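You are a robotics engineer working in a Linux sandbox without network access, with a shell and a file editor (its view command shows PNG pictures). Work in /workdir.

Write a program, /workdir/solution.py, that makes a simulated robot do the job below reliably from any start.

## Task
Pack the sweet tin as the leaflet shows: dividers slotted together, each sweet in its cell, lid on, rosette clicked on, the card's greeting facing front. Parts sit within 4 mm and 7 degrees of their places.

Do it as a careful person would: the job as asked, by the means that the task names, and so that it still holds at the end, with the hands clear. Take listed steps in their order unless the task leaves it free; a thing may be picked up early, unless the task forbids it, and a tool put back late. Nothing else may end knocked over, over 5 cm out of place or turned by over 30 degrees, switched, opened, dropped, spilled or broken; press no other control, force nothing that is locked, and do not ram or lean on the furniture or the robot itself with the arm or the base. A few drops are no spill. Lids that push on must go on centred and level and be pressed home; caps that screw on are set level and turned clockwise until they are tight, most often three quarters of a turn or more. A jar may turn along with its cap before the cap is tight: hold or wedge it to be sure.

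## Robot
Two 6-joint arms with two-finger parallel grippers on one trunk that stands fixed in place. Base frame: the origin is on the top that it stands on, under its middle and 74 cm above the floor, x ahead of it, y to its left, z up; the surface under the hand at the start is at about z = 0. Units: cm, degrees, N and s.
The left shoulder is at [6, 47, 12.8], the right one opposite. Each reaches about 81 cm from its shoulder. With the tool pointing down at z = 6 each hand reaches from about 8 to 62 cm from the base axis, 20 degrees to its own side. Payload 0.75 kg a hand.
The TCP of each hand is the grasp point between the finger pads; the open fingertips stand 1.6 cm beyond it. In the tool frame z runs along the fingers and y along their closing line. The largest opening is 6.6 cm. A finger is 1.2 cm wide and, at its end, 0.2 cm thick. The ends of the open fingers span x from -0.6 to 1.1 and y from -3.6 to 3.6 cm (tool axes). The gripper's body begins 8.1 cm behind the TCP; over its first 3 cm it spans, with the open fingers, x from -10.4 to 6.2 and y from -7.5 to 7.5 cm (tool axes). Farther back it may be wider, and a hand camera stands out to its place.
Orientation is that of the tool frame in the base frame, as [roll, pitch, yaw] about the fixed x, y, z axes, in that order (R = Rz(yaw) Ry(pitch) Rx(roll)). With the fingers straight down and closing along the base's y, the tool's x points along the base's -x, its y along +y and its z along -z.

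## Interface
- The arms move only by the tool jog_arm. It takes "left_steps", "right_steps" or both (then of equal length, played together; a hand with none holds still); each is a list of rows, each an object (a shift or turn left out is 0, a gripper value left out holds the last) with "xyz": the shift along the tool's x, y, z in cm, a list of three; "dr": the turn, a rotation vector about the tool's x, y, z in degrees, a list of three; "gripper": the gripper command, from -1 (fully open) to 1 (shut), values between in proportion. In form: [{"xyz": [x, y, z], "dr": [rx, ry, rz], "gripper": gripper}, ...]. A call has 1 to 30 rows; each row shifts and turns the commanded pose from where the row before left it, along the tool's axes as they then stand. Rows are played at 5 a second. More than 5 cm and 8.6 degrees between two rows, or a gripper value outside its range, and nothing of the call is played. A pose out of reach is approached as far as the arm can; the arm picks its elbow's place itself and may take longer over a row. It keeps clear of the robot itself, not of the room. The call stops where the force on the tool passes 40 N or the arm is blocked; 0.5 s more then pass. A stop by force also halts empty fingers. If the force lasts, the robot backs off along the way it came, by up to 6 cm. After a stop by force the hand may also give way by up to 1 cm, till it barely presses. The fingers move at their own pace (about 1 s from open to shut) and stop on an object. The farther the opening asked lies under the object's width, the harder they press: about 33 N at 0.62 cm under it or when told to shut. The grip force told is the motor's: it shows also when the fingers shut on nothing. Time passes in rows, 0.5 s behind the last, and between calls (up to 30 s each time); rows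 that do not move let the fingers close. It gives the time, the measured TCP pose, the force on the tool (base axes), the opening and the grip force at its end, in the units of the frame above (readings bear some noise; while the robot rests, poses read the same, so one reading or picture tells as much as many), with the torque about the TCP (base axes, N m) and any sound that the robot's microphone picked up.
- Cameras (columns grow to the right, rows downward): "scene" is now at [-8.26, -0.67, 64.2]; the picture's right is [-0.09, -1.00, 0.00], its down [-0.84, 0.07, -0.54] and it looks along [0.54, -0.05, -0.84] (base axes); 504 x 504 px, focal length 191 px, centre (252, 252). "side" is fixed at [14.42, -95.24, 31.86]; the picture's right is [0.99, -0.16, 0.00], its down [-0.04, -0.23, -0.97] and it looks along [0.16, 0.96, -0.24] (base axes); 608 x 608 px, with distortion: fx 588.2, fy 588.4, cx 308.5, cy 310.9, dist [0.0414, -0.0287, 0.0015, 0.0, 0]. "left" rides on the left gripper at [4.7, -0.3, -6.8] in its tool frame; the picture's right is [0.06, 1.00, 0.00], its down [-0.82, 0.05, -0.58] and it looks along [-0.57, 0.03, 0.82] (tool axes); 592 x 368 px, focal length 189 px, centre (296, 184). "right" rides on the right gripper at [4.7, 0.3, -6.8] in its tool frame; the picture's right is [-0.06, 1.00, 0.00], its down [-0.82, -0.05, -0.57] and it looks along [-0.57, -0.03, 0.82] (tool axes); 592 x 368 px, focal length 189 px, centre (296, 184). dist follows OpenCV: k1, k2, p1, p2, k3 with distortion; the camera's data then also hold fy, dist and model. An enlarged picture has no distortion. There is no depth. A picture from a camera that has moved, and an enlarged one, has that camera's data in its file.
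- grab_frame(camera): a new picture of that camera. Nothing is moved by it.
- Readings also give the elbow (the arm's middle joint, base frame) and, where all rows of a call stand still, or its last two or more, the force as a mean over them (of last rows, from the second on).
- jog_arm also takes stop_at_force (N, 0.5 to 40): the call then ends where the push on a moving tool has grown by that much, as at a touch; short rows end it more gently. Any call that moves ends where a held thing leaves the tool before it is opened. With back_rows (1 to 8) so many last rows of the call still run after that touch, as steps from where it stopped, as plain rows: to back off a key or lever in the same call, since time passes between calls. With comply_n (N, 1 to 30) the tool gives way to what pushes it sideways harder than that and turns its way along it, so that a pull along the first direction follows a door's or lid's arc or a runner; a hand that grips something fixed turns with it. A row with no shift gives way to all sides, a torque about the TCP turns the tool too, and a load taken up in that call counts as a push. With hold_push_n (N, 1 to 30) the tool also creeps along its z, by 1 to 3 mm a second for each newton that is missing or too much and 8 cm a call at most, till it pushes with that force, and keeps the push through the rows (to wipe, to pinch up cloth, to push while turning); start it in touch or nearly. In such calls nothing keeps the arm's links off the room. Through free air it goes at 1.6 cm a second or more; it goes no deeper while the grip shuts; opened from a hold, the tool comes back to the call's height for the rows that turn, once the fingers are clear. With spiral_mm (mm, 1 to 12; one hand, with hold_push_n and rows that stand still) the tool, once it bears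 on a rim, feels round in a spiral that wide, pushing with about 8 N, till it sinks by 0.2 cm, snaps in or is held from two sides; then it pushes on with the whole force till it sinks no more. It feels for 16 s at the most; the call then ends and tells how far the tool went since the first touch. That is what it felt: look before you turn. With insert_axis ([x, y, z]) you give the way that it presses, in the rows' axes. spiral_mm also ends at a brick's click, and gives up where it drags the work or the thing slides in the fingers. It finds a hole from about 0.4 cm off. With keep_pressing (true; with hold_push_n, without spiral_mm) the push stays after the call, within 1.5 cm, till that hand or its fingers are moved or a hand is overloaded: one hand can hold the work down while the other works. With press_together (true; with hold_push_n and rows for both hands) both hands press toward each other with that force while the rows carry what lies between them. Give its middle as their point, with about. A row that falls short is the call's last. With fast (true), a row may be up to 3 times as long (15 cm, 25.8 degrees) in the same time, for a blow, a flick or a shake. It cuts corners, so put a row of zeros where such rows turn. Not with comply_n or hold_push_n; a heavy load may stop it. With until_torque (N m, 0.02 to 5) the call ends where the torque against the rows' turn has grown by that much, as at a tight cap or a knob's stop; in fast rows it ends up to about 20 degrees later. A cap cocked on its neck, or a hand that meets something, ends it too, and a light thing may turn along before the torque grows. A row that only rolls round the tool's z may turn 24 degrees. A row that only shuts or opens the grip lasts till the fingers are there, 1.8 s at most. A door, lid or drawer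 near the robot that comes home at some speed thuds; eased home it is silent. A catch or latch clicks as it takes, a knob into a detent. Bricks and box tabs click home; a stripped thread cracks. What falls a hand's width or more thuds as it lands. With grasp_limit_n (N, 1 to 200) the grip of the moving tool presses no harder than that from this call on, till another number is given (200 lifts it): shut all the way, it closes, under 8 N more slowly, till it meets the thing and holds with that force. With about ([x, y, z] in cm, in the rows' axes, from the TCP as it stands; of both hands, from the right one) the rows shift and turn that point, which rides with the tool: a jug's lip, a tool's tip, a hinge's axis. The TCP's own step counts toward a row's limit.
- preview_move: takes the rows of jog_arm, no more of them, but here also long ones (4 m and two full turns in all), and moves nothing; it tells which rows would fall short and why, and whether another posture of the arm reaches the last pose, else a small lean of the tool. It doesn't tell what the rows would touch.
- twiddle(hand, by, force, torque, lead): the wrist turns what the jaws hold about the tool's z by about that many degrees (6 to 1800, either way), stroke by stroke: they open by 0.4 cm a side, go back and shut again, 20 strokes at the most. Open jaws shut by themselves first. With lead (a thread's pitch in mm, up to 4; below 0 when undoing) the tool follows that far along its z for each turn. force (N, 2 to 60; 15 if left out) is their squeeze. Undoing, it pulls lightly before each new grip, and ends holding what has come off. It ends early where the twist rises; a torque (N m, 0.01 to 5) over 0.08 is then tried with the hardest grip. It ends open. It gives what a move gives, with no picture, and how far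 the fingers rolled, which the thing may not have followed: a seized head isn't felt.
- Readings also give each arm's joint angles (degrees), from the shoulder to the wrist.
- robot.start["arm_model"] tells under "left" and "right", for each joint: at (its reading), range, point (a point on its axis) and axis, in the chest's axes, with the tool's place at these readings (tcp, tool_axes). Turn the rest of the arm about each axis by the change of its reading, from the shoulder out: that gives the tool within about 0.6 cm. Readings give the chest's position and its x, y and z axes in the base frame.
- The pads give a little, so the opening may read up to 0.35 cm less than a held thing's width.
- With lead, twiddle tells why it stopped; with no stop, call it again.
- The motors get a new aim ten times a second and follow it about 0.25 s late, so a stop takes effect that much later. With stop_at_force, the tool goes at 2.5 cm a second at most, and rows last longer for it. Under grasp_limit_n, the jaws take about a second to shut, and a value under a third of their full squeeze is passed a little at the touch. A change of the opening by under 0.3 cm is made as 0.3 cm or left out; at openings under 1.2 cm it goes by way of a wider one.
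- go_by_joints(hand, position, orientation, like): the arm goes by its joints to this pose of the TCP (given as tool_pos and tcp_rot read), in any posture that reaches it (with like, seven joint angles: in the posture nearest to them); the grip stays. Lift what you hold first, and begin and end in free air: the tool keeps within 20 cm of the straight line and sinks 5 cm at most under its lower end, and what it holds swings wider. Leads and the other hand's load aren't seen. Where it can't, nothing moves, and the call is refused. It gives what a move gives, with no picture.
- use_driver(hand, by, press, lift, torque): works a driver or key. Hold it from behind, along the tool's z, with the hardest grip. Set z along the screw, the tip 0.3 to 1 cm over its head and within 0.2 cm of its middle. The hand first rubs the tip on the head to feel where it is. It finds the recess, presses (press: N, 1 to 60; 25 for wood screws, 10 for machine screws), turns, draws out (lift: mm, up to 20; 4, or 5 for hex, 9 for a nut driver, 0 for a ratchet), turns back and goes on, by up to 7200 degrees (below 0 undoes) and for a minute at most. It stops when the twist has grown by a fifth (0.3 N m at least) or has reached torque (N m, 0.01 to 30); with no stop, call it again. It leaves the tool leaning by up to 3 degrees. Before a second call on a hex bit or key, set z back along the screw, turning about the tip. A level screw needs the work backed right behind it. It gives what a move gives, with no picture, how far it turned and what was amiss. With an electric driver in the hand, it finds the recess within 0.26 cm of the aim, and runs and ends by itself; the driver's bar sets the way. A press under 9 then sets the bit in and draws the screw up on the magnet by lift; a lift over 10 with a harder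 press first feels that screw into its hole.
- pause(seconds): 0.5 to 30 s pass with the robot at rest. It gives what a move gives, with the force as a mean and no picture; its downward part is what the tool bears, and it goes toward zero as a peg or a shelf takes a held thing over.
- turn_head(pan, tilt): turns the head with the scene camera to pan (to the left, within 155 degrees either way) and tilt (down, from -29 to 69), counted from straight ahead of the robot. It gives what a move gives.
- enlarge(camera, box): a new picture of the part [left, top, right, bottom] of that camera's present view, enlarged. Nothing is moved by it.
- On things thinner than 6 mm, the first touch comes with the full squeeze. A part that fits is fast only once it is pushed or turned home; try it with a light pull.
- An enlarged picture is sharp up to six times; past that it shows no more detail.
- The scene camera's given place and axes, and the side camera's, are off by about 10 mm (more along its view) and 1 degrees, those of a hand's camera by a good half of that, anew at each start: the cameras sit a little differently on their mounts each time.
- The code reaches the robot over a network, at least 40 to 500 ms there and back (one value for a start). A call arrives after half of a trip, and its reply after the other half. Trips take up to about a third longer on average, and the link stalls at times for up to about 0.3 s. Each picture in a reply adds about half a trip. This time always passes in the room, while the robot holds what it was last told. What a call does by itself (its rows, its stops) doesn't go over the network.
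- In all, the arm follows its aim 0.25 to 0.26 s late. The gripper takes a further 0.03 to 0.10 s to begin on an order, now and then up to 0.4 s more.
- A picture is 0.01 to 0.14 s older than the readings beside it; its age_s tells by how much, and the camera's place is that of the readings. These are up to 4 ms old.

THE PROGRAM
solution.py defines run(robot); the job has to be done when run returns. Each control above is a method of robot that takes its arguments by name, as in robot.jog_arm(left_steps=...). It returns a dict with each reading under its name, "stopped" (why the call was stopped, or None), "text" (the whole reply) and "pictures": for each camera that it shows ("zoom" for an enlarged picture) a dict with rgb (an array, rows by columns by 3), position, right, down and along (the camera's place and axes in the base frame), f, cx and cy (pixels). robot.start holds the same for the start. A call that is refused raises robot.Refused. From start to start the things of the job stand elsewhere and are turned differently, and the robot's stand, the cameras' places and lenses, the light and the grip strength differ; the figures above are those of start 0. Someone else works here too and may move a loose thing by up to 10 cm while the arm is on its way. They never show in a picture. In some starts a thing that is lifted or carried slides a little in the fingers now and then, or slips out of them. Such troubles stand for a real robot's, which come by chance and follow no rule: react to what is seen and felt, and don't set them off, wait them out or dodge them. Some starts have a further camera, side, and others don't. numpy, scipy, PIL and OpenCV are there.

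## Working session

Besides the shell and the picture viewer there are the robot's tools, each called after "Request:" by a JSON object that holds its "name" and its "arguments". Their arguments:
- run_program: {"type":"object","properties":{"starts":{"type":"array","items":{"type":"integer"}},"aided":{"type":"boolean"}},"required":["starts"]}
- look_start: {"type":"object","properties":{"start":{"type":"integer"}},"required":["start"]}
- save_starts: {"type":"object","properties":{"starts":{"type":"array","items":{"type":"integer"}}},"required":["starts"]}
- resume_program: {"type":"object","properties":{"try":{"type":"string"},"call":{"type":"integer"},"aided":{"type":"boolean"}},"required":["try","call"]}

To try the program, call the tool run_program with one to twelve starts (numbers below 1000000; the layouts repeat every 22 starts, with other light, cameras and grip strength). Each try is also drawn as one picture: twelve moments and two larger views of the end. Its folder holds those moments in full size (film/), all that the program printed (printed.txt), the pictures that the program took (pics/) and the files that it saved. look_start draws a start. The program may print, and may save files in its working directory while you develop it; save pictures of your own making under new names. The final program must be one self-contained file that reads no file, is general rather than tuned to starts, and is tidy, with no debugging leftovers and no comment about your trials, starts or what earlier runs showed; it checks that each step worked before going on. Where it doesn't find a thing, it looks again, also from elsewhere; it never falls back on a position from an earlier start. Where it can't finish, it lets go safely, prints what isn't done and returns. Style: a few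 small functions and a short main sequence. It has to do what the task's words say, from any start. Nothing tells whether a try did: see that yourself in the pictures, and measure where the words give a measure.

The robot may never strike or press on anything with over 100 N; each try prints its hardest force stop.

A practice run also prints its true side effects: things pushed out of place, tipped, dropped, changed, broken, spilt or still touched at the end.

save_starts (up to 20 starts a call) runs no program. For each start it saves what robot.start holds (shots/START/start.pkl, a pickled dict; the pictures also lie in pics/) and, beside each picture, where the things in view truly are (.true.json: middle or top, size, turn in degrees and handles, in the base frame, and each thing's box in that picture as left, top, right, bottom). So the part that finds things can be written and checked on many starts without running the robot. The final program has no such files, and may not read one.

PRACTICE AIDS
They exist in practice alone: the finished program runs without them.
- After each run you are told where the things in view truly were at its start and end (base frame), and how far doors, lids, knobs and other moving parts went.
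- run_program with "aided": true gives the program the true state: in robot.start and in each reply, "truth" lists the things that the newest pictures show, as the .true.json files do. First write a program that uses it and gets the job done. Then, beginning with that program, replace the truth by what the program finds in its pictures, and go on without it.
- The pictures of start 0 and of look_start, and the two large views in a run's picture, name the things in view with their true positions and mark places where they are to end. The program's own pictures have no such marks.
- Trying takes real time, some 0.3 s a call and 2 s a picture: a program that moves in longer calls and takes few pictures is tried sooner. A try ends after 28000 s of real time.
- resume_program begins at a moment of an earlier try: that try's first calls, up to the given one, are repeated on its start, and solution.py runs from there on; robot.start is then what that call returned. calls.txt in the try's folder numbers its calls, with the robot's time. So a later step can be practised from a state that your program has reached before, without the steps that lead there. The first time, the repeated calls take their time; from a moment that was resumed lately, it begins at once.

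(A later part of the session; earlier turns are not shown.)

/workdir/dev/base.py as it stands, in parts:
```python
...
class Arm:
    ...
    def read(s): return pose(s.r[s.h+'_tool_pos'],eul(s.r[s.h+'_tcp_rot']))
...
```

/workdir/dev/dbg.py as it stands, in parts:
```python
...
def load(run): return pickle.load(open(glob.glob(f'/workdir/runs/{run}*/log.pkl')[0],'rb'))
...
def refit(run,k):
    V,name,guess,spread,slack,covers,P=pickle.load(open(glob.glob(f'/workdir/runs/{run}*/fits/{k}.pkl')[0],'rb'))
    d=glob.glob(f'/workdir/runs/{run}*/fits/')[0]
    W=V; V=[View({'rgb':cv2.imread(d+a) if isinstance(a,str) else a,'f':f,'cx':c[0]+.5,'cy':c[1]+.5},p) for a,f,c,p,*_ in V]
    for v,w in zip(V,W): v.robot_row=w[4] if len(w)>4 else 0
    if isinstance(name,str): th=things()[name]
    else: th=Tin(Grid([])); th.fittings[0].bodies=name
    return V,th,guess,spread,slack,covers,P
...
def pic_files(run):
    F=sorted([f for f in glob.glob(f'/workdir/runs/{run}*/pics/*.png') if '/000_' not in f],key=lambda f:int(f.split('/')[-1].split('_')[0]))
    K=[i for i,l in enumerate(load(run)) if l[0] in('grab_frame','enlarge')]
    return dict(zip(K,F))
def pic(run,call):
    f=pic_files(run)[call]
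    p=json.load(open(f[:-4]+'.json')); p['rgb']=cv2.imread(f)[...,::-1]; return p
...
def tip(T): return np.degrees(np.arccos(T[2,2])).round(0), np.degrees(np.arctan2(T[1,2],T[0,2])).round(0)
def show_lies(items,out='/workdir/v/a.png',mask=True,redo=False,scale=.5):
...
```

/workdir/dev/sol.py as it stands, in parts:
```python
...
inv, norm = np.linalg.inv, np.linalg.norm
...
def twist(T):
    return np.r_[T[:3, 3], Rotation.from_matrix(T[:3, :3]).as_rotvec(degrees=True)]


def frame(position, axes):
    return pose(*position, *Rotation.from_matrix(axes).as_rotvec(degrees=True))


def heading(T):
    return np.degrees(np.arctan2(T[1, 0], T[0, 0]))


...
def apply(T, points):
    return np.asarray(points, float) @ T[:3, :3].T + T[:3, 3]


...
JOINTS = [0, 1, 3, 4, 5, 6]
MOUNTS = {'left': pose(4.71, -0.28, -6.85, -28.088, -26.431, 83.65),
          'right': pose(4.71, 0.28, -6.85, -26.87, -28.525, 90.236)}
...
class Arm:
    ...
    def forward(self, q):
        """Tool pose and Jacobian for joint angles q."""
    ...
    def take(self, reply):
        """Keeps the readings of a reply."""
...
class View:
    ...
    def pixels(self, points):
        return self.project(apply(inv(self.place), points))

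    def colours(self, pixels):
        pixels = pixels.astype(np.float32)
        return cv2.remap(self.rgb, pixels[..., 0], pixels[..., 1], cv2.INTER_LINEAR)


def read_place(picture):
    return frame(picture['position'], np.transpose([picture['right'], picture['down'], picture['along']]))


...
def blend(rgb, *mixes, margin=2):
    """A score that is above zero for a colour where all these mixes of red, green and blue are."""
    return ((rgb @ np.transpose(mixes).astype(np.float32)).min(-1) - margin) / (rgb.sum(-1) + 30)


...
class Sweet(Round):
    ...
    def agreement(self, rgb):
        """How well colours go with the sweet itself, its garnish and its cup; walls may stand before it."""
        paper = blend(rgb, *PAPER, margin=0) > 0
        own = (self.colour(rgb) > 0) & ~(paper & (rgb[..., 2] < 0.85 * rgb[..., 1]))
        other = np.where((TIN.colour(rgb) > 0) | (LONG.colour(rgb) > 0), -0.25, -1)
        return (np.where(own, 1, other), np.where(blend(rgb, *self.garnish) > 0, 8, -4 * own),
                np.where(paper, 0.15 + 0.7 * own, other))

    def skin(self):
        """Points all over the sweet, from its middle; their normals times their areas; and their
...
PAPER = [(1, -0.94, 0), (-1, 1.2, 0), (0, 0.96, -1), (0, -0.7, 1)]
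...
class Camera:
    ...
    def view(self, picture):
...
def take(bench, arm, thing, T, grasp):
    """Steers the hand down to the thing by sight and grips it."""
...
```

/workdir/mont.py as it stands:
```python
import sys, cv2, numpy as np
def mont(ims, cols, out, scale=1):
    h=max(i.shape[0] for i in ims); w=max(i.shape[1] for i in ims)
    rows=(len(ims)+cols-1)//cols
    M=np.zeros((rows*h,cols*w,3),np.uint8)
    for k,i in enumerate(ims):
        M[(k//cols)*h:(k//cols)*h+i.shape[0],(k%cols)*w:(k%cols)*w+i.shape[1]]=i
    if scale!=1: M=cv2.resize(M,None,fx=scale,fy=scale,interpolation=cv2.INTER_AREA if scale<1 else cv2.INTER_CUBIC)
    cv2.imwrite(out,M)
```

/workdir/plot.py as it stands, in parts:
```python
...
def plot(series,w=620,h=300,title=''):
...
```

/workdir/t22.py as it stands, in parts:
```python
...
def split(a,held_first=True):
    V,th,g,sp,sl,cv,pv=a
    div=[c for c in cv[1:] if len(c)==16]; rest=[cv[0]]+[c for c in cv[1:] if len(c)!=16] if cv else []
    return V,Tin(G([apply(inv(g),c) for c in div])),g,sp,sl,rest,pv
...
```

```bash
cd /workdir; cat > /tmp/a.py <<'E'
import sys; sys.path.insert(0,'/workdir/dev')
from dbg import *
log=load(sys.argv[1])
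for i in range(int(sys.argv[2]),int(sys.argv[3])):
    k,a,r,_=log[i]
    if k in('jog_arm','go_by_joints') and isinstance(r,dict):
        s='left' if ('left_steps' in a or a.get('hand')=='left') else 'right'
        print(i,k[:2],s[0],len(a.get(s+'_steps',[])),r[s+'_tool_pos'],r[s+'_tcp_rot'],r[s+'_ft_force'],r[s+'_grip_width'],r[s+'_joint angles'],(r['stopped'] or '')[:30],[l[:150] for l in r['text'].split('\n') if 'reach' in l])
E
cp /tmp/a.py calls.py; python calls.py 039_start75 1236 1272 | cut -c1-170; python - <<'E'
import sys; sys.path.insert(0,'/workdir/dev')
from dbg import *
for k in (17,18,19,20):
    b=pickle.load(open(f'runs/039_start75/state_s{k}.pkl','rb'))[0]; print(b.arms[1].lag_trim[1:])
E
```

```text
1236 jo r 5 [24.42, -3.21, 12.8] [174.3, 1.9, -86.9] [0.8, 1.1, -0.9] 0.06 [64.7, 25.3, 0.0, 73.8, 5.9, 82.0, -29.4]  []
1239 jo r 5 [24.63, -3.31, 13.06] [174.3, 1.9, -86.9] [3.3, 5.9, 2.3] 0.06 [64.4, 25.3, 0.0, 73.3, 5.9, 82.6, -29.6]  []
1240 jo r 5 [24.37, -3.12, 12.9] [174.4, 1.8, -86.8] [0.4, 1.1, -0.5] 0.06 [64.9, 25.4, 0.0, 73.3, 5.8, 82.4, -29.3]  []
1241 jo r 5 [24.48, -3.19, 12.85] [174.1, 1.9, -86.9] [-1.6, -1.1, -2.4] 0.06 [64.6, 25.5, 0.0, 73.3, 6.1, 82.4, -29.6]  []
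1242 jo r 5 [24.39, -3.09, 12.87] [174.3, 1.8, -86.7] [0.0, -1.7, -1.5] 0.06 [64.8, 25.5, 0.0, 73.3, 5.9, 82.4, -29.4]  []
1245 jo r 5 [24.43, -3.19, 12.86] [174.6, 1.8, -87.0] [-3.1, -5.5, -2.8] 0.06 [64.8, 25.3, 0.0, 73.7, 5.7, 82.1, -29.1]  []
1246 jo r 5 [24.4, -3.26, 12.85] [174.7, 1.7, -86.9] [-0.8, -4.0, -2.6] 0.06 [64.9, 25.2, 0.0, 73.8, 5.5, 82.1, -29.1]  []
1247 jo r 5 [24.38, -3.25, 12.92] [174.7, 1.8, -86.9] [-0.8, -2.4, -2.4] 0.06 [64.9, 25.1, 0.0, 73.8, 5.6, 82.1, -29.1]  []
1250 jo r 5 [24.31, -3.14, 12.74] [174.0, 1.7, -86.9] [-0.9, -0.8, -0.7] 0.06 [64.8, 25.6, 0.0, 73.4, 6.1, 82.5, -29.3]  []
1251 jo r 5 [24.51, -3.21, 12.72] [174.2, 1.9, -87.1] [-0.3, -2.0, -2.4] 0.06 [64.6, 25.5, 0.0, 73.7, 6.0, 82.0, -29.3]  []
1252 jo r 5 [24.45, -3.2, 12.78] [174.1, 1.9, -87.0] [1.6, 2.2, -0.2] 0.06 [64.6, 25.4, 0.0, 73.6, 6.1, 82.2, -29.4]  []
1253 jo r 5 [24.44, -3.16, 12.81] [174.2, 2.0, -86.9] [3.8, 6.5, 2.5] 0.06 [64.7, 25.4, 0.0, 73.6, 6.1, 82.2, -29.4]  []
1256 jo r 5 [24.38, -3.3, 12.89] [174.1, 1.9, -86.9] [1.7, 2.0, 0.2] 0.06 [64.7, 25.1, 0.0, 73.8, 6.1, 82.3, -29.4]  []
1257 jo r 5 [24.45, -3.17, 12.99] [174.4, 1.9, -86.8] [1.7, 2.0, 0.2] 0.06 [64.7, 25.3, 0.0, 73.3, 5.8, 82.4, -29.4]  []
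1258 jo r 5 [24.36, -3.13, 12.81] [174.2, 1.7, -86.7] [-2.3, -6.8, -2.6] 0.06 [64.8, 25.6, 0.0, 73.2, 5.9, 82.5, -29.4]  []
1261 jo r 5 [24.43, -2.99, 12.81] [174.6, 2.0, -86.7] [2.4, 5.2, 0.3] 0.06 [64.9, 25.5, 0.0, 73.3, 5.7, 82.1, -29.4]  []
1262 jo r 5 [24.35, -3.1, 12.85] [174.6, 1.9, -86.7] [3.5, 7.6, 1.3] 0.06 [64.9, 25.4, 0.0, 73.5, 5.7, 82.1, -29.4]  []
1263 jo r 5 [24.31, -3.25, 12.91] [174.4, 1.6, -87.0] [0.3, 0.8, -0.1] 0.06 [64.9, 25.2, 0.0, 73.6, 5.7, 82.5, -29.1]  []
1264 jo r 5 [24.29, -3.24, 12.68] [174.5, 1.7, -87.0] [-1.6, -4.7, -3.6] 0.06 [64.9, 25.2, 0.0, 74.1, 5.7, 81.8, -29.1]  []
1265 jo r 5 [24.31, -3.19, 12.99] [174.5, 1.8, -87.0] [2.2, 4.6, 1.1] 0.06 [64.9, 25.2, 0.0, 73.6, 5.7, 82.4, -29.1]  []
1266 jo r 5 [24.29, -3.38, 12.57] [174.5, 1.4, -86.7] [-2.0, -4.1, -3.8] 0.06 [64.9, 25.2, 0.0, 74.4, 5.5, 81.8, -29.4]  []
1269 jo r 5 [24.34, -3.22, 13.0] [174.5, 1.9, -86.7] [2.9, 6.4, 1.4] 0.06 [64.8, 25.2, 0.0, 73.6, 5.8, 82.3, -29.4]  []
1270 jo r 5 [24.33, -3.21, 12.99] [174.4, 1.9, -86.7] [-0.1, 0.7, -1.5] 0.06 [64.8, 25.1, 0.0, 73.6, 5.8, 82.3, -29.4]  []
1271 jo r 5 [24.43, -3.17, 12.9] [174.6, 1.9, -86.7] [-0.9, -3.0, -1.2] 0.06 [64.8, 25.3, 0.0, 73.6, 5.7, 82.1, -29.4]  []
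[[ 0.1   0.03 -0.16 -0.05  0.01 -0.07]
 [-0.06  0.05 -0.01  0.03  0.27  0.05]]
[[ 0.06 -0.08 -0.29 -0.08  0.2   0.14]
 [-0.01 -0.42 -0.25  0.14  0.28  0.31]]
[[ 0.03  0.17 -0.23 -0.1  -0.11 -0.06]
 [-0.06 -0.04  0.16  0.17  0.03  0.04]]
[[ 0.07 -0.14  0.73 -0.39 -0.45 -0.19]
 [ 0.02 -0.64  0.85  0.04 -0.55 -0.03]]
```

```bash
cd /workdir; cat > /tmp/a.py <<'E'
import sys; sys.path.insert(0,'/workdir/dev')
from dbg import *
run='039_start75'; log=load(run)
b=pickle.load(open(f'runs/{run}/state_s19.pkl','rb'))[0]; arm=b.arms[1]
print(arm.camera_bias, arm.offsets)
last=None
for i in list(range(1000,1125))+list(range(1200,1290)):
    k,a,r,_=log[i]
    if k=='jog_arm' and 'right_steps' in a: last=r
    if k=='grab_frame' and a['camera']=='right' and last:
        p=pic(run,i); arm.take(last); q0=arm.q.copy(); T0=arm.tool
        arm.camera.view(p); print(i,list(r.keys())[:0],last['right_tool_pos'],r.get('right_tool_pos'),(arm.tool-T0)[:3,3],arm.q-q0,p.get('age_s'))
E
python /tmp/a.py | cut -c1-170
```

```text
[ 0.13 -0.09 -0.21] [ 0.    1.17 -1.24 -5.45 -0.24  4.44]
1092 [] [38.99, -32.76, 9.45] None [-0.04  0.13 -0.02] [ 0.18  0.08 -0.06  0.07  0.04  0.19] 0.033
1095 [] [39.08, -33.2, 6.71] None [-0.02  0.13 -0.01] [ 0.19  0.06 -0.07  0.02  0.02  0.19] 0.037
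1098 [] [39.16, -33.11, 3.55] None [-0.04  0.14 -0.  ] [ 0.21  0.04 -0.04  0.03  0.02  0.22] 0.042
1103 [] [18.47, -2.84, 10.23] None [-0.06  0.12 -0.  ] [ 0.09  0.14 -0.22  0.08  0.01  0.1 ] 0.025
1110 [] [18.52, -2.84, 10.02] None [-0.06  0.14 -0.  ] [ 0.09  0.18 -0.29  0.06  0.05  0.08] 0.025
1114 [] [18.64, -2.74, 8.51] None [-0.04  0.1  -0.02] [ 0.05  0.15 -0.21  0.1   0.02 -0.01] 0.02
1119 [] [18.67, -2.75, 8.56] None [-0.06  0.13 -0.02] [ 0.1   0.21 -0.29  0.05  0.07  0.13] 0.034
1213 [] [21.15, -43.01, 9.6] None [-0.13  0.15 -0.02] [ 0.58 -0.18  0.14  0.03  0.11  0.54] 0.053
1217 [] [20.45, -42.96, 7.1] None [-0.12  0.2   0.  ] [ 0.77 -0.18  0.09  0.03  0.12  0.83] 0.031
1222 [] [20.38, -43.01, 5.0] None [-0.1   0.2   0.03] [ 0.73 -0.2   0.07  0.06  0.12  0.77] 0.051
1229 [] [24.43, -3.35, 12.98] None [-0.15  0.18  0.02] [ 0.25  0.19 -0.36  0.01  0.16  0.26] 0.021
1237 [] [24.42, -3.21, 12.8] None [-0.16  0.19 -0.01] [ 0.24  0.19 -0.29  0.06  0.05  0.28] 0.042
1243 [] [24.39, -3.09, 12.87] None [-0.15  0.17 -0.01] [ 0.22  0.17 -0.27  0.05  0.05  0.27] 0.03
1248 [] [24.38, -3.25, 12.92] None [-0.17  0.19  0.01] [ 0.23  0.21 -0.35  0.1   0.14  0.27] 0.031
1254 [] [24.44, -3.16, 12.81] None [-0.18  0.17 -0.01] [ 0.25  0.19 -0.28  0.05  0.09  0.29] 0.045
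1259 [] [24.36, -3.13, 12.81] None [-0.18  0.18  0.01] [ 0.25  0.17 -0.31  0.07  0.11  0.3 ] 0.047
1267 [] [24.29, -3.38, 12.57] None [-0.15  0.18  0.  ] [ 0.24  0.15 -0.25  0.04  0.    0.23] 0.038
1272 [] [24.43, -3.17, 12.9] None [-0.18  0.21  0.  ] [ 0.25  0.22 -0.35  0.1   0.09  0.29] 0.046
1280 [] [24.38, -3.11, 12.82] None [-0.18  0.17 -0.  ] [ 0.29  0.17 -0.26 -0.01  0.08  0.31] 0.04
1288 [] [24.43, -3.13, 12.98] None [-0.15  0.17  0.  ] [ 0.21  0.2  -0.33  0.09  0.13  0.22] 0.047
```

```bash
cd /workdir; cat > /tmp/a.py <<'E'
import sys; sys.path.insert(0,'/workdir/dev')
from dbg import *
import matplotlib; matplotlib.use('Agg'); import matplotlib.pyplot as plt
fig,ax=plt.subplots(4,3,figsize=(14,9))
for j,(run,side) in enumerate([('039_start75',1),('039_start75',0),('039_start70',0),('039_start74',0)]):
    log=load(run)
    b=pickle.load(open(f'runs/{run}/state_s19.pkl','rb'))[0]; arm=b.arms[side]; s=arm.side
    last=None; D=[]
    for i,(k,a,r,_) in enumerate(log):
        if k=='jog_arm' and s+'_steps' in a: last=r
        if k=='grab_frame' and a['camera']==s and last:
            p=json.load(open(pic_files(run)[i][:-4]+'.json'))
            Tj=arm.forward(np.array(last[s+'_joint angles'])[JOINTS])[0]
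            Tr=frame(last[s+'_tool_pos'],Rotation.from_euler('xyz',last[s+'_tcp_rot'],degrees=True).as_matrix())
            Tp=read_place(p)@inv(MOUNTS[s])
            D.append(np.r_[last['time'],(Tr-Tj)[:3,3],(Tp-Tj)[:3,3],twist(Tp@inv(Tr))[3:]])
    D=np.array(D)
    for c in range(3): ax[j,c].plot(D[:,0],D[:,1+3*c:4+3*c],'.'); ax[j,c].set_title(run+s+['read-joints','pic-joints','rot pic-read'][c])
plt.tight_layout(); plt.savefig('v/a.png',dpi=80)
E
python /tmp/a.py | cut -c1-170
```

```text
Traceback (most recent call last):
  File "/tmp/a.py", line 3, in <module>
    import matplotlib; matplotlib.use('Agg'); import matplotlib.pyplot as plt
    ^^^^^^^^^^^^^^^^^
ModuleNotFoundError: No module named 'matplotlib'
```

View /workdir/v/a.png

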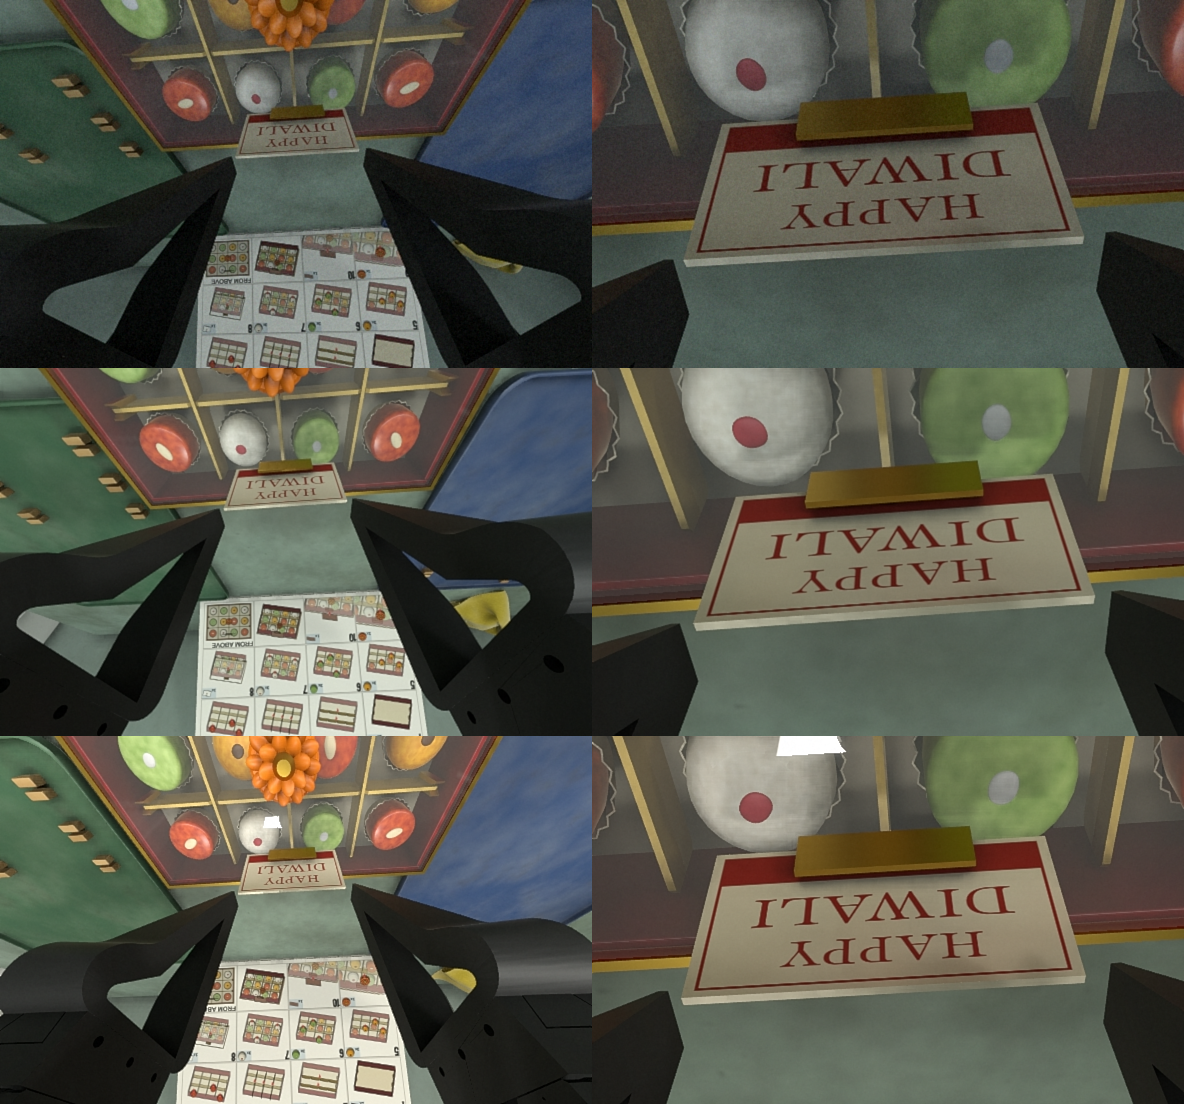

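```bash
cd /workdir; cat > /tmp/a.py <<'E'
import sys; sys.path.insert(0,'/workdir/dev')
from dbg import *
for j,(run,side) in enumerate([('039_start75',1),('039_start75',0),('039_start70',0),('039_start74',1)]):
    log=load(run)
    b=pickle.load(open(f'runs/{run}/state_s19.pkl','rb'))[0]; arm=b.arms[side]; s=arm.side
    last=None; D=[]; X=[]
    for i,(k,a,r,_) in enumerate(log):
        if k=='jog_arm' and s+'_steps' in a: last=r
        if k=='grab_frame' and a['camera']==s and last:
            p=json.load(open(pic_files(run)[i][:-4]+'.json'))
            Tj=arm.forward(np.array(last[s+'_joint angles'])[JOINTS])[0]
            Tr=frame(last[s+'_tool_pos'],Rotation.from_euler('xyz',last[s+'_tcp_rot'],degrees=True).as_matrix())
            Tp=read_place(p)@inv(MOUNTS[s])
            D.append(np.r_[last['time'],heading(Tr),(Tr-Tj)[:3,3],(Tp-Tj)[:3,3],(Tp-Tr)[:3,3],twist(Tp@inv(Tr))[3:]]); X.append((Tr,Tp))
    D=np.array(D); print(run,s,arm.camera_bias,arm.mount is None)
    for d in np.array_split(D,10): print('  ',np.median(d,0))
    A=np.vstack([np.c_[np.eye(3),Tr[:3,:3]] for Tr,Tp in X]); y=np.concatenate([(Tp-Tr)[:3,3] for Tr,Tp in X]); c=np.linalg.lstsq(A,y,rcond=None)[0]; print('fit',c,(A@c-y).std())
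E
python /tmp/a.py | cut -c1-170
```

```text
039_start75 right [ 0.13 -0.09 -0.21] False
   [111.2  -89.7   -0.01  -0.01   0.    -0.01   0.08  -0.21  -0.01   0.07  -0.21   0.04   0.05  -0.  ]
   [ 497.95 -178.65   -0.     -0.01   -0.01    0.16   -0.09   -0.22    0.16   -0.09   -0.2     0.02    0.06   -0.  ]
   [ 730.2  -178.5     0.01   -0.01    0.      0.16   -0.09   -0.21    0.15   -0.09   -0.21    0.01    0.05   -0.01]
   [1799.05 -133.25   -0.01   -0.     -0.01    0.07    0.03   -0.21    0.09    0.04   -0.21    0.03    0.04   -0.02]
   [1967.85  -89.45   -0.02   -0.     -0.01   -0.02    0.08   -0.21   -0.01    0.08   -0.2     0.02    0.06   -0.03]
   [2166.95  -86.85   -0.01    0.     -0.01   -0.05    0.08   -0.21   -0.04    0.08   -0.2     0.03    0.07   -0.03]
   [2350.85  -86.7     0.     -0.01   -0.     -0.03    0.07   -0.21   -0.04    0.08   -0.21    0.04    0.06    0.  ]
   [2573.3   -86.6    -0.02   -0.      0.     -0.04    0.08   -0.2    -0.03    0.09   -0.21    0.03    0.04   -0.02]
   [2765.3   -86.6     0.01   -0.01   -0.02   -0.05    0.07   -0.21   -0.04    0.08   -0.21    0.02    0.09    0.01]
   [2968.    -86.7    -0.01   -0.     -0.01   -0.04    0.07   -0.21   -0.04    0.08   -0.2     0.03    0.08    0.01]
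fit [-0.02 -0.09  0.02 -0.16 -0.01  0.23] 0.018120277816983364
039_start75 left [ 0.   -0.07 -0.02] False
   [135.7   92.2    0.    -0.01   0.01  -0.02  -0.07   0.    -0.03  -0.06   0.    -0.     0.08  -0.01]
   [296.3   92.8    0.01  -0.     0.02  -0.02  -0.06   0.01  -0.03  -0.07   0.    -0.     0.08  -0.02]
   [974.5   47.9    0.     0.     0.01  -0.03  -0.06   0.01  -0.03  -0.05   0.01   0.03   0.09  -0.01]
   [1117.    108.6    -0.01   -0.      0.01   -0.04   -0.07    0.01   -0.02   -0.06   -0.      0.      0.09   -0.02]
   [1231.2   123.6     0.02   -0.     -0.     -0.01   -0.09    0.02   -0.03   -0.08    0.     -0.01    0.07   -0.  ]
   [1325.9   138.8     0.01    0.01    0.01   -0.02   -0.07    0.     -0.03   -0.06   -0.     -0.01    0.09   -0.02]
   [1412.9   152.4    -0.      0.     -0.01   -0.03   -0.07    0.     -0.02   -0.07    0.      0.      0.07   -0.  ]
   [1527.7   138.5     0.      0.01    0.01   -0.04   -0.04   -0.03   -0.03   -0.05   -0.      0.02    0.06   -0.02]
   [1628.    138.85    0.      0.01   -0.02   -0.02   -0.05   -0.02   -0.02   -0.07    0.      0.01    0.06   -0.01]
   [1697.45  121.65   -0.01    0.01   -0.02   -0.04   -0.05    0.01   -0.03   -0.05    0.01   -0.01    0.08   -0.03]
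fit [-0.03 -0.05  0.01 -0.01 -0.    0.01] 0.02295431775413454
039_start70 left [-0.05  0.04  0.01] False
   [137.2   88.3   -0.02   0.01   0.02  -0.08   0.03   0.01  -0.06   0.01   0.    -0.09   0.03  -0.01]
   [212.    88.    -0.02   0.     0.01  -0.09   0.02   0.02  -0.06   0.01   0.02  -0.13   0.04   0.  ]
   [322.4   87.7   -0.02   0.02  -0.02  -0.09   0.03  -0.01  -0.07   0.     0.01  -0.13   0.08   0.02]
   [701.7   87.9   -0.03   0.02  -0.02  -0.09   0.03  -0.01  -0.06   0.01   0.01  -0.11   0.04  -0.01]
   [781.3  118.5   -0.01   0.01   0.01  -0.06   0.03   0.01  -0.05   0.01   0.    -0.1    0.04   0.01]
   [868.   133.9   -0.03   0.02  -0.01  -0.08   0.02  -0.    -0.06   0.     0.01  -0.12   0.04   0.  ]
   [954.1  147.9    0.     0.02  -0.02  -0.05   0.03  -0.01  -0.06   0.01   0.01  -0.11   0.03   0.03]
   [1035.1   102.3    -0.02    0.02    0.01   -0.07    0.03    0.02   -0.05    0.02    0.01   -0.13    0.03   -0.02]
   [1108.65  140.75   -0.02    0.01   -0.     -0.07    0.03   -0.01   -0.05    0.01    0.     -0.14    0.03   -0.01]
   [1187.95  133.95   -0.01    0.01   -0.01   -0.07    0.02   -0.02   -0.05    0.01    0.     -0.14    0.03    0.  ]
fit [-0.06  0.02  0.   -0.01 -0.   -0.  ] 0.0152457942261815
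039_start74 right [ 0.09 -0.04 -0.  ] False
   [118.75 -51.5   -0.    -0.02   0.01   0.08  -0.05   0.01   0.09  -0.03  -0.     0.02  -0.03   0.06]
   [304.   -92.7   -0.02  -0.05  -0.01   0.08  -0.08  -0.01   0.08  -0.03   0.     0.01  -0.08   0.11]
   [368.   -92.4    0.02  -0.02  -0.01   0.1   -0.09   0.01   0.07  -0.04   0.01   0.    -0.02   0.05]
   [400.4  178.3   -0.02   0.     0.01   0.11  -0.06   0.02   0.09  -0.06   0.01   0.    -0.05   0.08]
   [459.   -92.6    0.02  -0.03  -0.01   0.09  -0.08   0.     0.09  -0.04   0.02   0.03  -0.01   0.1 ]
   [508.1  178.6   -0.    -0.02   0.01   0.11  -0.05   0.01   0.11  -0.03   0.01   0.02  -0.05   0.05]
   [1220.4  -136.      0.01   -0.04    0.02    0.1    -0.08    0.02    0.08   -0.04    0.01    0.02   -0.05    0.08]
   [1261.6  -167.      0.01   -0.04    0.02    0.11   -0.08    0.01    0.1    -0.04    0.01    0.02   -0.08    0.08]
   [1303.8  -105.4     0.01   -0.04   -0.03    0.07   -0.06   -0.01    0.08   -0.04    0.02    0.04   -0.05    0.1 ]
   [1344.    -90.4    -0.01   -0.01    0.01    0.08   -0.07    0.02    0.07   -0.06    0.01    0.04   -0.06    0.06]
fit [ 0.09 -0.05  0.02 -0.01  0.01  0.01] 0.01887528050400977
```

```bash
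cd /workdir; cat > /tmp/a.py <<'E'
import sys; sys.path.insert(0,'/workdir/dev')
from dbg import *
for run in ('039_start74','039_start75'):
    log=load(run)
    for i,(k,a,r,_) in enumerate(log):
        if isinstance(r,dict) and k=='jog_arm' and 'out of reach' in r['text']:
            print(run,i,r['text'][-400:])
E
python /tmp/a.py; for s in 74 75; do grep -v '^\s*$' runs/039_start$s/printed.txt | awk '/^STATE s7/{f=1} /^STATE s8/{f=0} f' | grep '^plan\|^TROUBLE\|^took' | cut -c1-150; done;  for s in 70 75; do grep -v '^\s*$' runs/039_start$s/printed.txt | grep -B24 'does not go in' | grep -v '^  #' | cut -c1-150; done
```

```text
039_start74 454 .3]
right_ft_force: [-0.3, 0.3, 0.8]
right_moment: [0.01, 0.03, 0.01]
right_grip_width: 6.59
right_finger_force: 0.0
right_joint angles: [25.1, -22.0, 0.0, 113.7, 2.3, 88.1, 6.2]
right_elbow: [0.82, -49.39, 42.9]
left joints allow a turn about the tool's z of: [20.0, 0.0]
chest position: [-0.01, 0.02, 12.8]
chest axes: [[1.0, 0.0, 0.0], [0.0, 1.0, 0.0], [0.0, 0.0, 1.0]]
head pan, tilt: [0.0, 58.0]
039_start75 670 ]
right_ft_force: [-0.1, -0.6, 1.1]
right_moment: [-0.02, -0.02, 0.01]
right_grip_width: 6.6
right_finger_force: 0.0
right_joint angles: [25.2, -23.9, 0.0, 115.2, 5.3, 88.6, 1.5]
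right_elbow: [-0.11, -49.91, 42.61]
left joints allow a turn about the tool's z of: [10.0, 0.0]
chest position: [-0.0, 0.0, 12.8]
chest axes: [[1.0, 0.0, 0.0], [0.0, 1.0, 0.0], [0.0, 0.0, 1.0]]
head pan, tilt: [0.1, 58.0]
plan carrot barfi left 5.3 [ 12.5   35.44   0.41  -0.    -0.   -60.  ] [ 20.18   2.42   0.6    0.     0.   -44.57] [ 0. -0.  0.]
TROUBLE the left arm fell short: out of reach
plan carrot barfi left 5.55 [ 12.22  35.07   0.32  -0.    -0.   -60.  ] [ 19.88   2.31   0.6    0.     0.   -44.57] [ 0. 10.  0.]
took carrot barfi 3.51 [ 0.05 -0.01  0.04 -0.05 -0.35  0.18]
plan carrot barfi left 5.5 [ 11.05  34.1    0.31   0.    -0.   -75.  ] [ 20.02   0.34   0.6    0.     0.   -44.97] [ 0. -0.  0.]
TROUBLE the left arm fell short: out of reach
plan carrot barfi left 5.68 [ 10.98  34.     0.22   0.    -0.   -75.  ] [ 19.9    0.32   0.6    0.     0.   -44.45] [ 0. 10.  0.]
took carrot barfi 3.53 [-0.15 -0.03  0.   -0.09  0.18  0.02]
stage 1 miss [-0.07  0.02  0.04  0.22  0.32 -0.12] held [ 3.15 -0.01 -3.68  0.36  9.94  0.37]
down [-0.05  0.01  1.68  0.17  0.14  0.32] [-0.9, -8.7, -1.9]
down [ 0.13  0.22  1.08  0.85 -0.56 -0.11] [0.3, 6.6, 11.9]
stage 0 miss [ 0.14 -0.02 -0.96  0.66 -0.5  -0.15] held [ 3.14 -0.01 -3.69  0.36 10.19  0.37]
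stage 0 miss [-0.    0.04 -0.11  0.06 -0.    0.17] held [ 3.14 -0.01 -3.69  0.36 10.22  0.37]
stage 1 miss [-0.09 -0.07 -0.01  0.13  0.34 -0.19] held [ 3.14 -0.01 -3.69  0.36 10.22  0.37]
down [-0.08 -0.04  1.46  0.07 -0.01 -0.03] [0.3, 1.8, -0.4]
down [ 0.07  0.03  1.07  0.36 -0.51 -0.21] [-0.9, -4.8, 9.4]
stage 0 miss [ 0.13  0.33 -0.91  0.2  -0.85 -0.2 ] held [ 3.15 -0.01 -3.69  0.42 10.18  0.38]
stage 0 miss [ 0.   -0.03  0.02 -0.26  0.04  0.05] held [ 3.14 -0.01 -3.68  0.4  10.21  0.37]
stage 1 miss [-0.02 -0.02  0.09  0.06  0.11  0.06] held [ 3.14 -0.01 -3.68  0.4  10.21  0.37]
down [-0.09 -0.06  1.54  0.13 -0.06 -0.18] [-0.6, -3.9, -0.6]
down [ 0.03  0.15  0.6   0.62 -0.26 -0.15] [0.3, -3.6, -0.6]
TROUBLE the short divider does not go in
down [-0.06  0.38  1.25  1.19 -0.09 -0.18] [-4.6, -4.9, 19.4]
stage 0 miss [ 0.13  0.01 -0.57  0.94 -1.25 -0.96] held [ 3.08 -0.05 -3.48 -0.86 10.5  -0.23]
stage 0 miss [ 0.05  0.03 -0.01  0.04 -0.64  0.22] held [ 3.1  -0.02 -3.43 -0.69  9.89 -0.06]
stage 1 miss [ 0.07 -0.01  0.02  0.13  0.04 -0.23] held [ 3.1  -0.02 -3.43 -0.69  9.89 -0.06]
down [-0.07  0.15  1.85  0.43 -0.17  0.44] [0.3, 2.8, 1.9]
down [-0.03  0.14  1.04  0.5  -0.21 -0.24] [-4.5, -8.5, 17.9]
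stage 0 miss [ 0.14  0.37 -0.92 -0.15 -0.93 -0.35] held [ 3.2  -0.05 -3.39 -1.2   9.05 -0.04]
stage 0 miss [-0.07  0.34  0.02  0.06 -0.28 -0.42] held [ 3.14 -0.03 -3.33 -0.81  8.66 -0.  ]
stage 0 miss [ 0.02  0.03  0.06  0.39 -0.62 -0.05] held [ 3.15 -0.02 -3.27 -0.55  8.   -0.04]
stage 1 miss [ 0.05 -0.08 -0.1  -0.1   0.38  0.02] held [ 3.15 -0.02 -3.27 -0.55  8.   -0.04]
down [ 0.02  0.14  1.5  -0.18 -0.17  0.35] [-1.0, 3.9, 0.0]
down [-0.04  0.16  1.09  0.57 -0.46  0.45] [-2.2, -6.7, 13.6]
TROUBLE the short divider does not go in
```

```bash
cd /workdir; cat > divstat.py <<'E'
import re,glob,sys,numpy as np
for f in sorted(sum([glob.glob(f'runs/{r}*/printed.txt') for r in sys.argv[1:]],[])):
    out=[];cur=None;prev=''
    for l in open(f):
        if l.startswith('plan'): cur=l.split()[1] if 'divider' in l else None; out.append(' | '+cur[0].upper() if cur else '')
        if not cur: continue
        if l.startswith('stage') and prev.startswith('down') or l.startswith('TROUBLE') and prev.startswith('down'):
            d=np.array(re.findall(r'\[([^\]]*)\]',prev)[0].split(),float); out.append(' b%.1f'%d[2])
        if l.startswith('inspect'):
            d=np.array(re.findall(r'\[([^\]]*)\]',l)[-1].split(),float); e=np.array(re.findall(r'\[([^\]]*)\]',last)[0].split(),float); out.append(' ok(x%.2f y%.2f z%.2f)'%(e[0],e[1],e[2]))
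        if l.startswith('down'): last=l
        if not l.startswith('  #'): prev=l
    print(f[5:17],''.join(out))
E
python divstat.py 036 037 038 039
```

```text
036_start0/p  | L ok(x0.01 y0.03 z0.26) | L ok(x0.04 y0.01 z0.13) | S b1.0 ok(x0.06 y-0.08 z0.13) | S ok(x0.00 y0.13 z0.15) | S ok(x0.06 y0.04 z0.06)
036_start1/p  | L ok(x0.04 y0.02 z0.05) | L ok(x0.02 y-0.01 z0.13) | S ok(x0.08 y-0.06 z0.07) | S b1.1 b2.0 ok(x0.08 y0.05 z0.23) | S ok(x-0.06 y0.03 z-0.01)
036_start25/  | L ok(x-0.08 y0.06 z0.14) | L ok(x0.02 y-0.05 z-0.01) | S ok(x0.09 y-0.05 z0.17) | S ok(x-0.04 y-0.02 z0.08) | S ok(x0.04 y-0.02 z0.00)
036_start40/  | L ok(x0.09 y0.03 z0.17) | L ok(x0.01 y-0.05 z0.03) | S ok(x0.04 y-0.08 z0.00) | S b1.1 b1.1 ok(x0.05 y0.03 z0.06) | S ok(x0.06 y0.01 z0.06)
037_start46/  | L ok(x0.03 y0.08 z0.09) | L ok(x-0.03 y0.01 z0.07) | S ok(x0.03 y-0.12 z0.02) | S ok(x-0.04 y0.16 z0.31) | S ok(x-0.03 y-0.05 z-0.04)
037_start47/  | L ok(x-0.07 y-0.05 z0.06) | L ok(x0.03 y0.07 z-0.03) | S ok(x0.00 y-0.03 z0.02) | S ok(x0.02 y-0.03 z0.06) | S ok(x-0.03 y-0.12 z0.05)
037_start57/  | L ok(x0.03 y-0.01 z0.19) | L ok(x0.00 y0.02 z0.09) | S b1.1 b0.8 ok(x-0.10 y0.03 z0.36) | S ok(x-0.01 y-0.00 z0.00) | S ok(x-0.11 y-0.01 z-0.03)
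037_start62/  | L ok(x0.02 y0.04 z-0.00) | L ok(x-0.04 y-0.01 z0.10) | S ok(x0.05 y-0.06 z0.01) | S ok(x-0.01 y0.02 z0.02) | S ok(x0.04 y-0.05 z-0.00)
038_start48/  | L b0.7 b2.8 ok(x-0.07 y0.07 z0.08) | L ok(x0.07 y-0.02 z0.15) | S ok(x-0.08 y-0.01 z0.07) | S ok(x-0.02 y0.00 z0.02) | S ok(x-0.00 y-0.06 z0.04)
038_start53/  | L ok(x0.08 y-0.03 z0.07) | L b0.7 b0.6 b0.6 ok(x0.07 y0.02 z0.48) | S ok(x0.07 y-0.05 z0.12) | S ok(x0.03 y0.09 z0.00) | S ok(x-0.00 y0.08 z0.16)
038_start61/  | L ok(x-0.05 y-0.03 z0.10) | L ok(x-0.07 y-0.10 z0.10) | S ok(x0.09 y0.06 z0.17) | S ok(x-0.01 y-0.02 z0.06) | S ok(x0.01 y0.03 z-0.02)
038_start69/  | L ok(x-0.07 y-0.01 z0.07) | L ok(x-0.01 y-0.02 z0.02) | S ok(x0.14 y-0.14 z0.00) | S ok(x0.02 y0.13 z0.09) | S ok(x-0.04 y0.13 z0.06)
039_start70/  | L b0.9 b0.8 ok(x0.02 y0.08 z0.42) | L b0.9 b0.7 ok(x0.09 y0.11 z0.29) | S b1.1 b1.1 b0.6 ok(x0.08 y-0.11 z0.09) | S ok(x-0.02 y0.06 z0.05) | S ok(x0.02 y-0.08 z0.00)
039_start71/  | L ok(x0.01 y-0.02 z0.21) | L ok(x0.04 y0.05 z0.10) | S ok(x0.03 y0.04 z0.18) | S ok(x0.00 y0.08 z0.13) | S ok(x0.01 y-0.10 z0.01)
039_start74/  | L ok(x0.06 y0.06 z0.10) | L ok(x-0.05 y-0.00 z0.06) | S ok(x0.02 y-0.06 z0.00) | S ok(x0.01 y0.14 z0.29) | S ok(x-0.02 y-0.10 z-0.03)
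039_start75/  | L ok(x0.01 y-0.02 z0.07) | L ok(x-0.11 y0.04 z0.02) | S b1.1 b1.2 ok(x-0.05 y0.06 z0.26) | S b1.2 b1.0 b1.1 ok(x0.09 y0.04 z0.42) | S ok(x-0.09 y0.04 z0.05)
```

```bash
cd /workdir; sed -n '150,$p' dev/dbg.py; grep -v '^\s*$' runs/039_start71/printed.txt | awk '/^STATE s5/{f=1} /^STATE s6/{f=0} f' | grep -v scene | cut -c1-200 | head -24; python - <<'E'
import sys; sys.path.insert(0,'/workdir/dev')
from dbg import *
show_lies([('039_start71',186),('039_start71',187)],mask=False,scale=.66)
E
```

```text
def show_lies(items,out='/workdir/v/a.png',mask=True,redo=False,scale=.5):
    ims=[]
    for run,k in items:
        V,th,L,near,_,others,s=refit(run,k)
        W=refit(run,k)[0]
        if redo: L,s=lie(W,th,near,others); print(run,k,th.name,L[:3,3],tip(L),s.round(1))
        for v in V:
            im=draw_lie(v,th,L); m=np.zeros(v.rgb.shape,np.uint8); m[...,1]=255*(th.colour(v.rgb)>0); m[...,2]=255*(blend(v.rgb,*th.garnish)>0); m[...,0]=255*robot_black(v.rgb)
            c=v.pixels(L[:3,3]); r=3.6*v.f/norm(L[:3,3]-v.place[:3,3]); M=np.array([[100/r,0,100-c[0]*100/r],[0,100/r,100-c[1]*100/r]])
            im=cv2.warpAffine(bgr(v),M,(200,200),flags=cv2.INTER_AREA); P,N,K=th.skin(); X=apply(L,P); vis=((v.place[:3,3]-X)*(N@L[:3,:3].T)).sum(1)>0
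            for p,kk in zip(v.pixels(X[vis])@M[:,:2].T+M[:,2],K[vis]): dot(im,p,[(255,0,0),(0,255,255),(255,0,255)][kk],1,0)
            ims+=[im]+[cv2.warpAffine(m,M,(200,200))]*mask
        ims+=[ims[-1]*0]*((3-len(V))*(1+mask))
    mont(ims,6,out)
STATE s5 call 337 time 471.8
plan carrot barfi left 5.82 [ 41.36  36.68   0.19   0.     0.   -15.  ] [  25.41    6.35    0.6    -0.     -0.   -135.37] [ 0. 20.  0.]
  #130 carrot barfi q0.93 w0.89 n279 d [ 0.15 -0.14  0.4  -0.   -0.    0.  ]
  #131 carrot barfi q0.93 w0.91 n230 d [ 0.   -0.01 -0.01 -0.   -0.    0.  ]
  #132 carrot barfi q0.91 w0.83 n190 d [ 0.02  0.04  0.03 -0.   -0.    0.  ]
took carrot barfi 3.57 [-0.01 -0.04  0.04 -0.1  -0.13  0.03]
TROUBLE the left arm fell short: stopped in row 7 (left hand): the held thing left the tool; the commanded pose is now the measured one
  #133 tin q0.90 w0.80 n811 d [ 0.06  0.6   0.    0.03 -0.12  2.55]
tin [ 19.9   -1.89   0.    -0.    -0.   -90.45] berth [ 20.   -1.8   0.    0.    0.  -90. ]
  #181 lie 1 3.4
  #182 lie 1 3.6
  #183 lie 1 3.2
  #184 lie 1 3.6
  #185 lie 1 2.7
patches [39.1 38.4  1.7] 177 3.4; [25.   5.5  4.6] 94 3.6; [11.4 -2.2  5. ] 112 3.2; [25.7  5.9  4.5] 77 3.6; [26.8 -9.7  1.5] 92 2.7;
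  #186 lie 3 1.8
stray carrot barfi 3 [38.92 38.06  2.21] 177.0 [-0.01  0.04 -1.  ] 1.8
  #187 lie 3 1.3
stray carrot barfi 3 [27.24  6.04  1.44] 103.0 [ 0.97 -0.06 -0.22] 1.3
  #188 lie 3 1.5
stray carrot barfi 3 [28.34  5.88  1.4 ] 63.0 [0.89 0.02 0.45] 1.5
plan carrot barfi left 5.83 [ 34.08  27.61   0.2   -0.    -0.   -30.  ] [  25.46    6.32    0.6    -0.     -0.   -135.45] [ 0. 20.  0.]
  #189 carrot barfi q0.92 w0.90 n295 d [ 0.07 -0.19  0.34 -0.   -0.    0.  ]
  #190 carrot barfi q0.90 w0.88 n270 d [ 0.01  0.02 -0.01  0.   -0.    0.  ]
```

View /workdir/v/a.png

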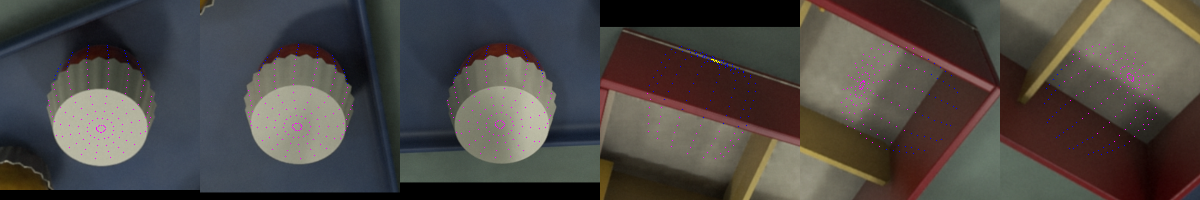

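```bash
cd /workdir; cat > /tmp/a.py <<'E'
import sys,re; sys.path.insert(0,'/workdir/dev')
from dbg import *
for d in sorted(glob.glob('runs/03[789]_*')):
    run=d[5:]; seen=[]
    for k in re.findall(r'#(\d+) lie [23]',open(d+'/printed.txt').read()):
        V,th,L,near,_,others,s=refit(run,k)
        if any(n==th.name and norm(L[:3,3]-p)<.6 and abs(t-tip(L)[0])<15 for n,p,t in seen): continue
        seen.append((th.name,L[:3,3],tip(L)[0]))
        P,N,K=th.skin(); X=apply(L,P); F=N@L[:3,:3].T; r=np.zeros(4)
        for v in V:
            rays=v.place[:3,3]-X; rgb=v.colours(v.pixels(X[None]))[0]
            a=np.maximum((rays*F).sum(-1),0)/norm(rays,axis=-1)
            own=th.agreement(rgb)[0]>0; pap=blend(rgb,*PAPER,margin=0)>0
            r+=[a[(K==0)&own].sum(),a[K==0].sum(),a[(K==2)&pap].sum(),a[K==2].sum()]
        if s<5: print(run[2:],k,th.name[:6],L[:3,3].round(1),tip(L)[0],round(s,1),(r/len(V)).round(1))
E
python /tmp/a.py
```

```text
7_start46 585 pista  [15.3  7.7  2.5] 95.0 3.2 [4.5 5.1 4.9 5.5]
7_start57 390 pista  [13.4 -4.7  2.6] 90.0 0.5 [3.7 5.7 4.7 4.9]
7_start62 181 carrot [25.2 28.4  2.2] 91.0 2.9 [5.  6.1 3.9 4.1]
8_start48 212 carrot [19.4  7.3  2.5] 96.0 4.2 [4.1 4.7 5.7 5.7]
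8_start48 311 carrot [39.   6.1  2.1] 95.0 5.0 [4.2 4.5 5.7 5.7]
8_start53 198 carrot [12.6  5.3  2.4] 87.0 3.6 [4.  5.1 3.8 5.2]
8_start53 749 besan  [18.8  7.8  4.8] 28.0 1.5 [5.1 8.3 0.2 0.9]
8_start53 819 besan  [18.7  7.9  4.8] 44.0 1.4 [4.4 7.8 0.2 1.5]
8_start53 855 besan  [20.2  6.6  1.4] 144.0 0.5 [0.7 1.5 1.3 8.3]
8_start69 282 carrot [20.   1.7  2.5] 95.0 4.1 [4.1 4.8 5.5 5.7]
8_start69 363 carrot [39.7  6.7  1.9] 94.0 4.9 [4.2 4.6 5.6 5.6]
9_start71 186 carrot [38.9 38.1  2.2] 177.0 1.8 [0.3 1.2 9.4 9.4]
9_start71 187 carrot [27.2  6.   1.4] 103.0 1.3 [1.8 4.2 5.9 6.7]
9_start71 188 carrot [28.3  5.9  1.4] 63.0 1.5 [3.1 6.6 3.  3.5]
9_start71 238 carrot [13.1 -4.3  1.4] 118.0 0.6 [1.  3.9 4.3 6.3]
9_start71 289 carrot [14.6  0.6  1.4] 166.0 0.7 [0.1 1.  7.5 9.5]
9_start71 290 carrot [14.8  1.3  1.4] 171.0 0.8 [0.  1.  8.3 9.5]
9_start71 335 carrot [14.3 -4.6  1.4] 166.0 0.6 [0.1 1.  6.8 9.5]
9_start71 382 carrot [27.5  0.3  1.6] 97.0 1.8 [2.5 4.6 5.1 6.3]
9_start71 428 carrot [12.2 -3.6  1.4] 86.0 0.8 [1.8 6.1 3.5 4.5]
9_start71 615 carrot [14.1  1.1  1.4] 166.0 0.5 [0.2 1.1 6.6 9.3]
```

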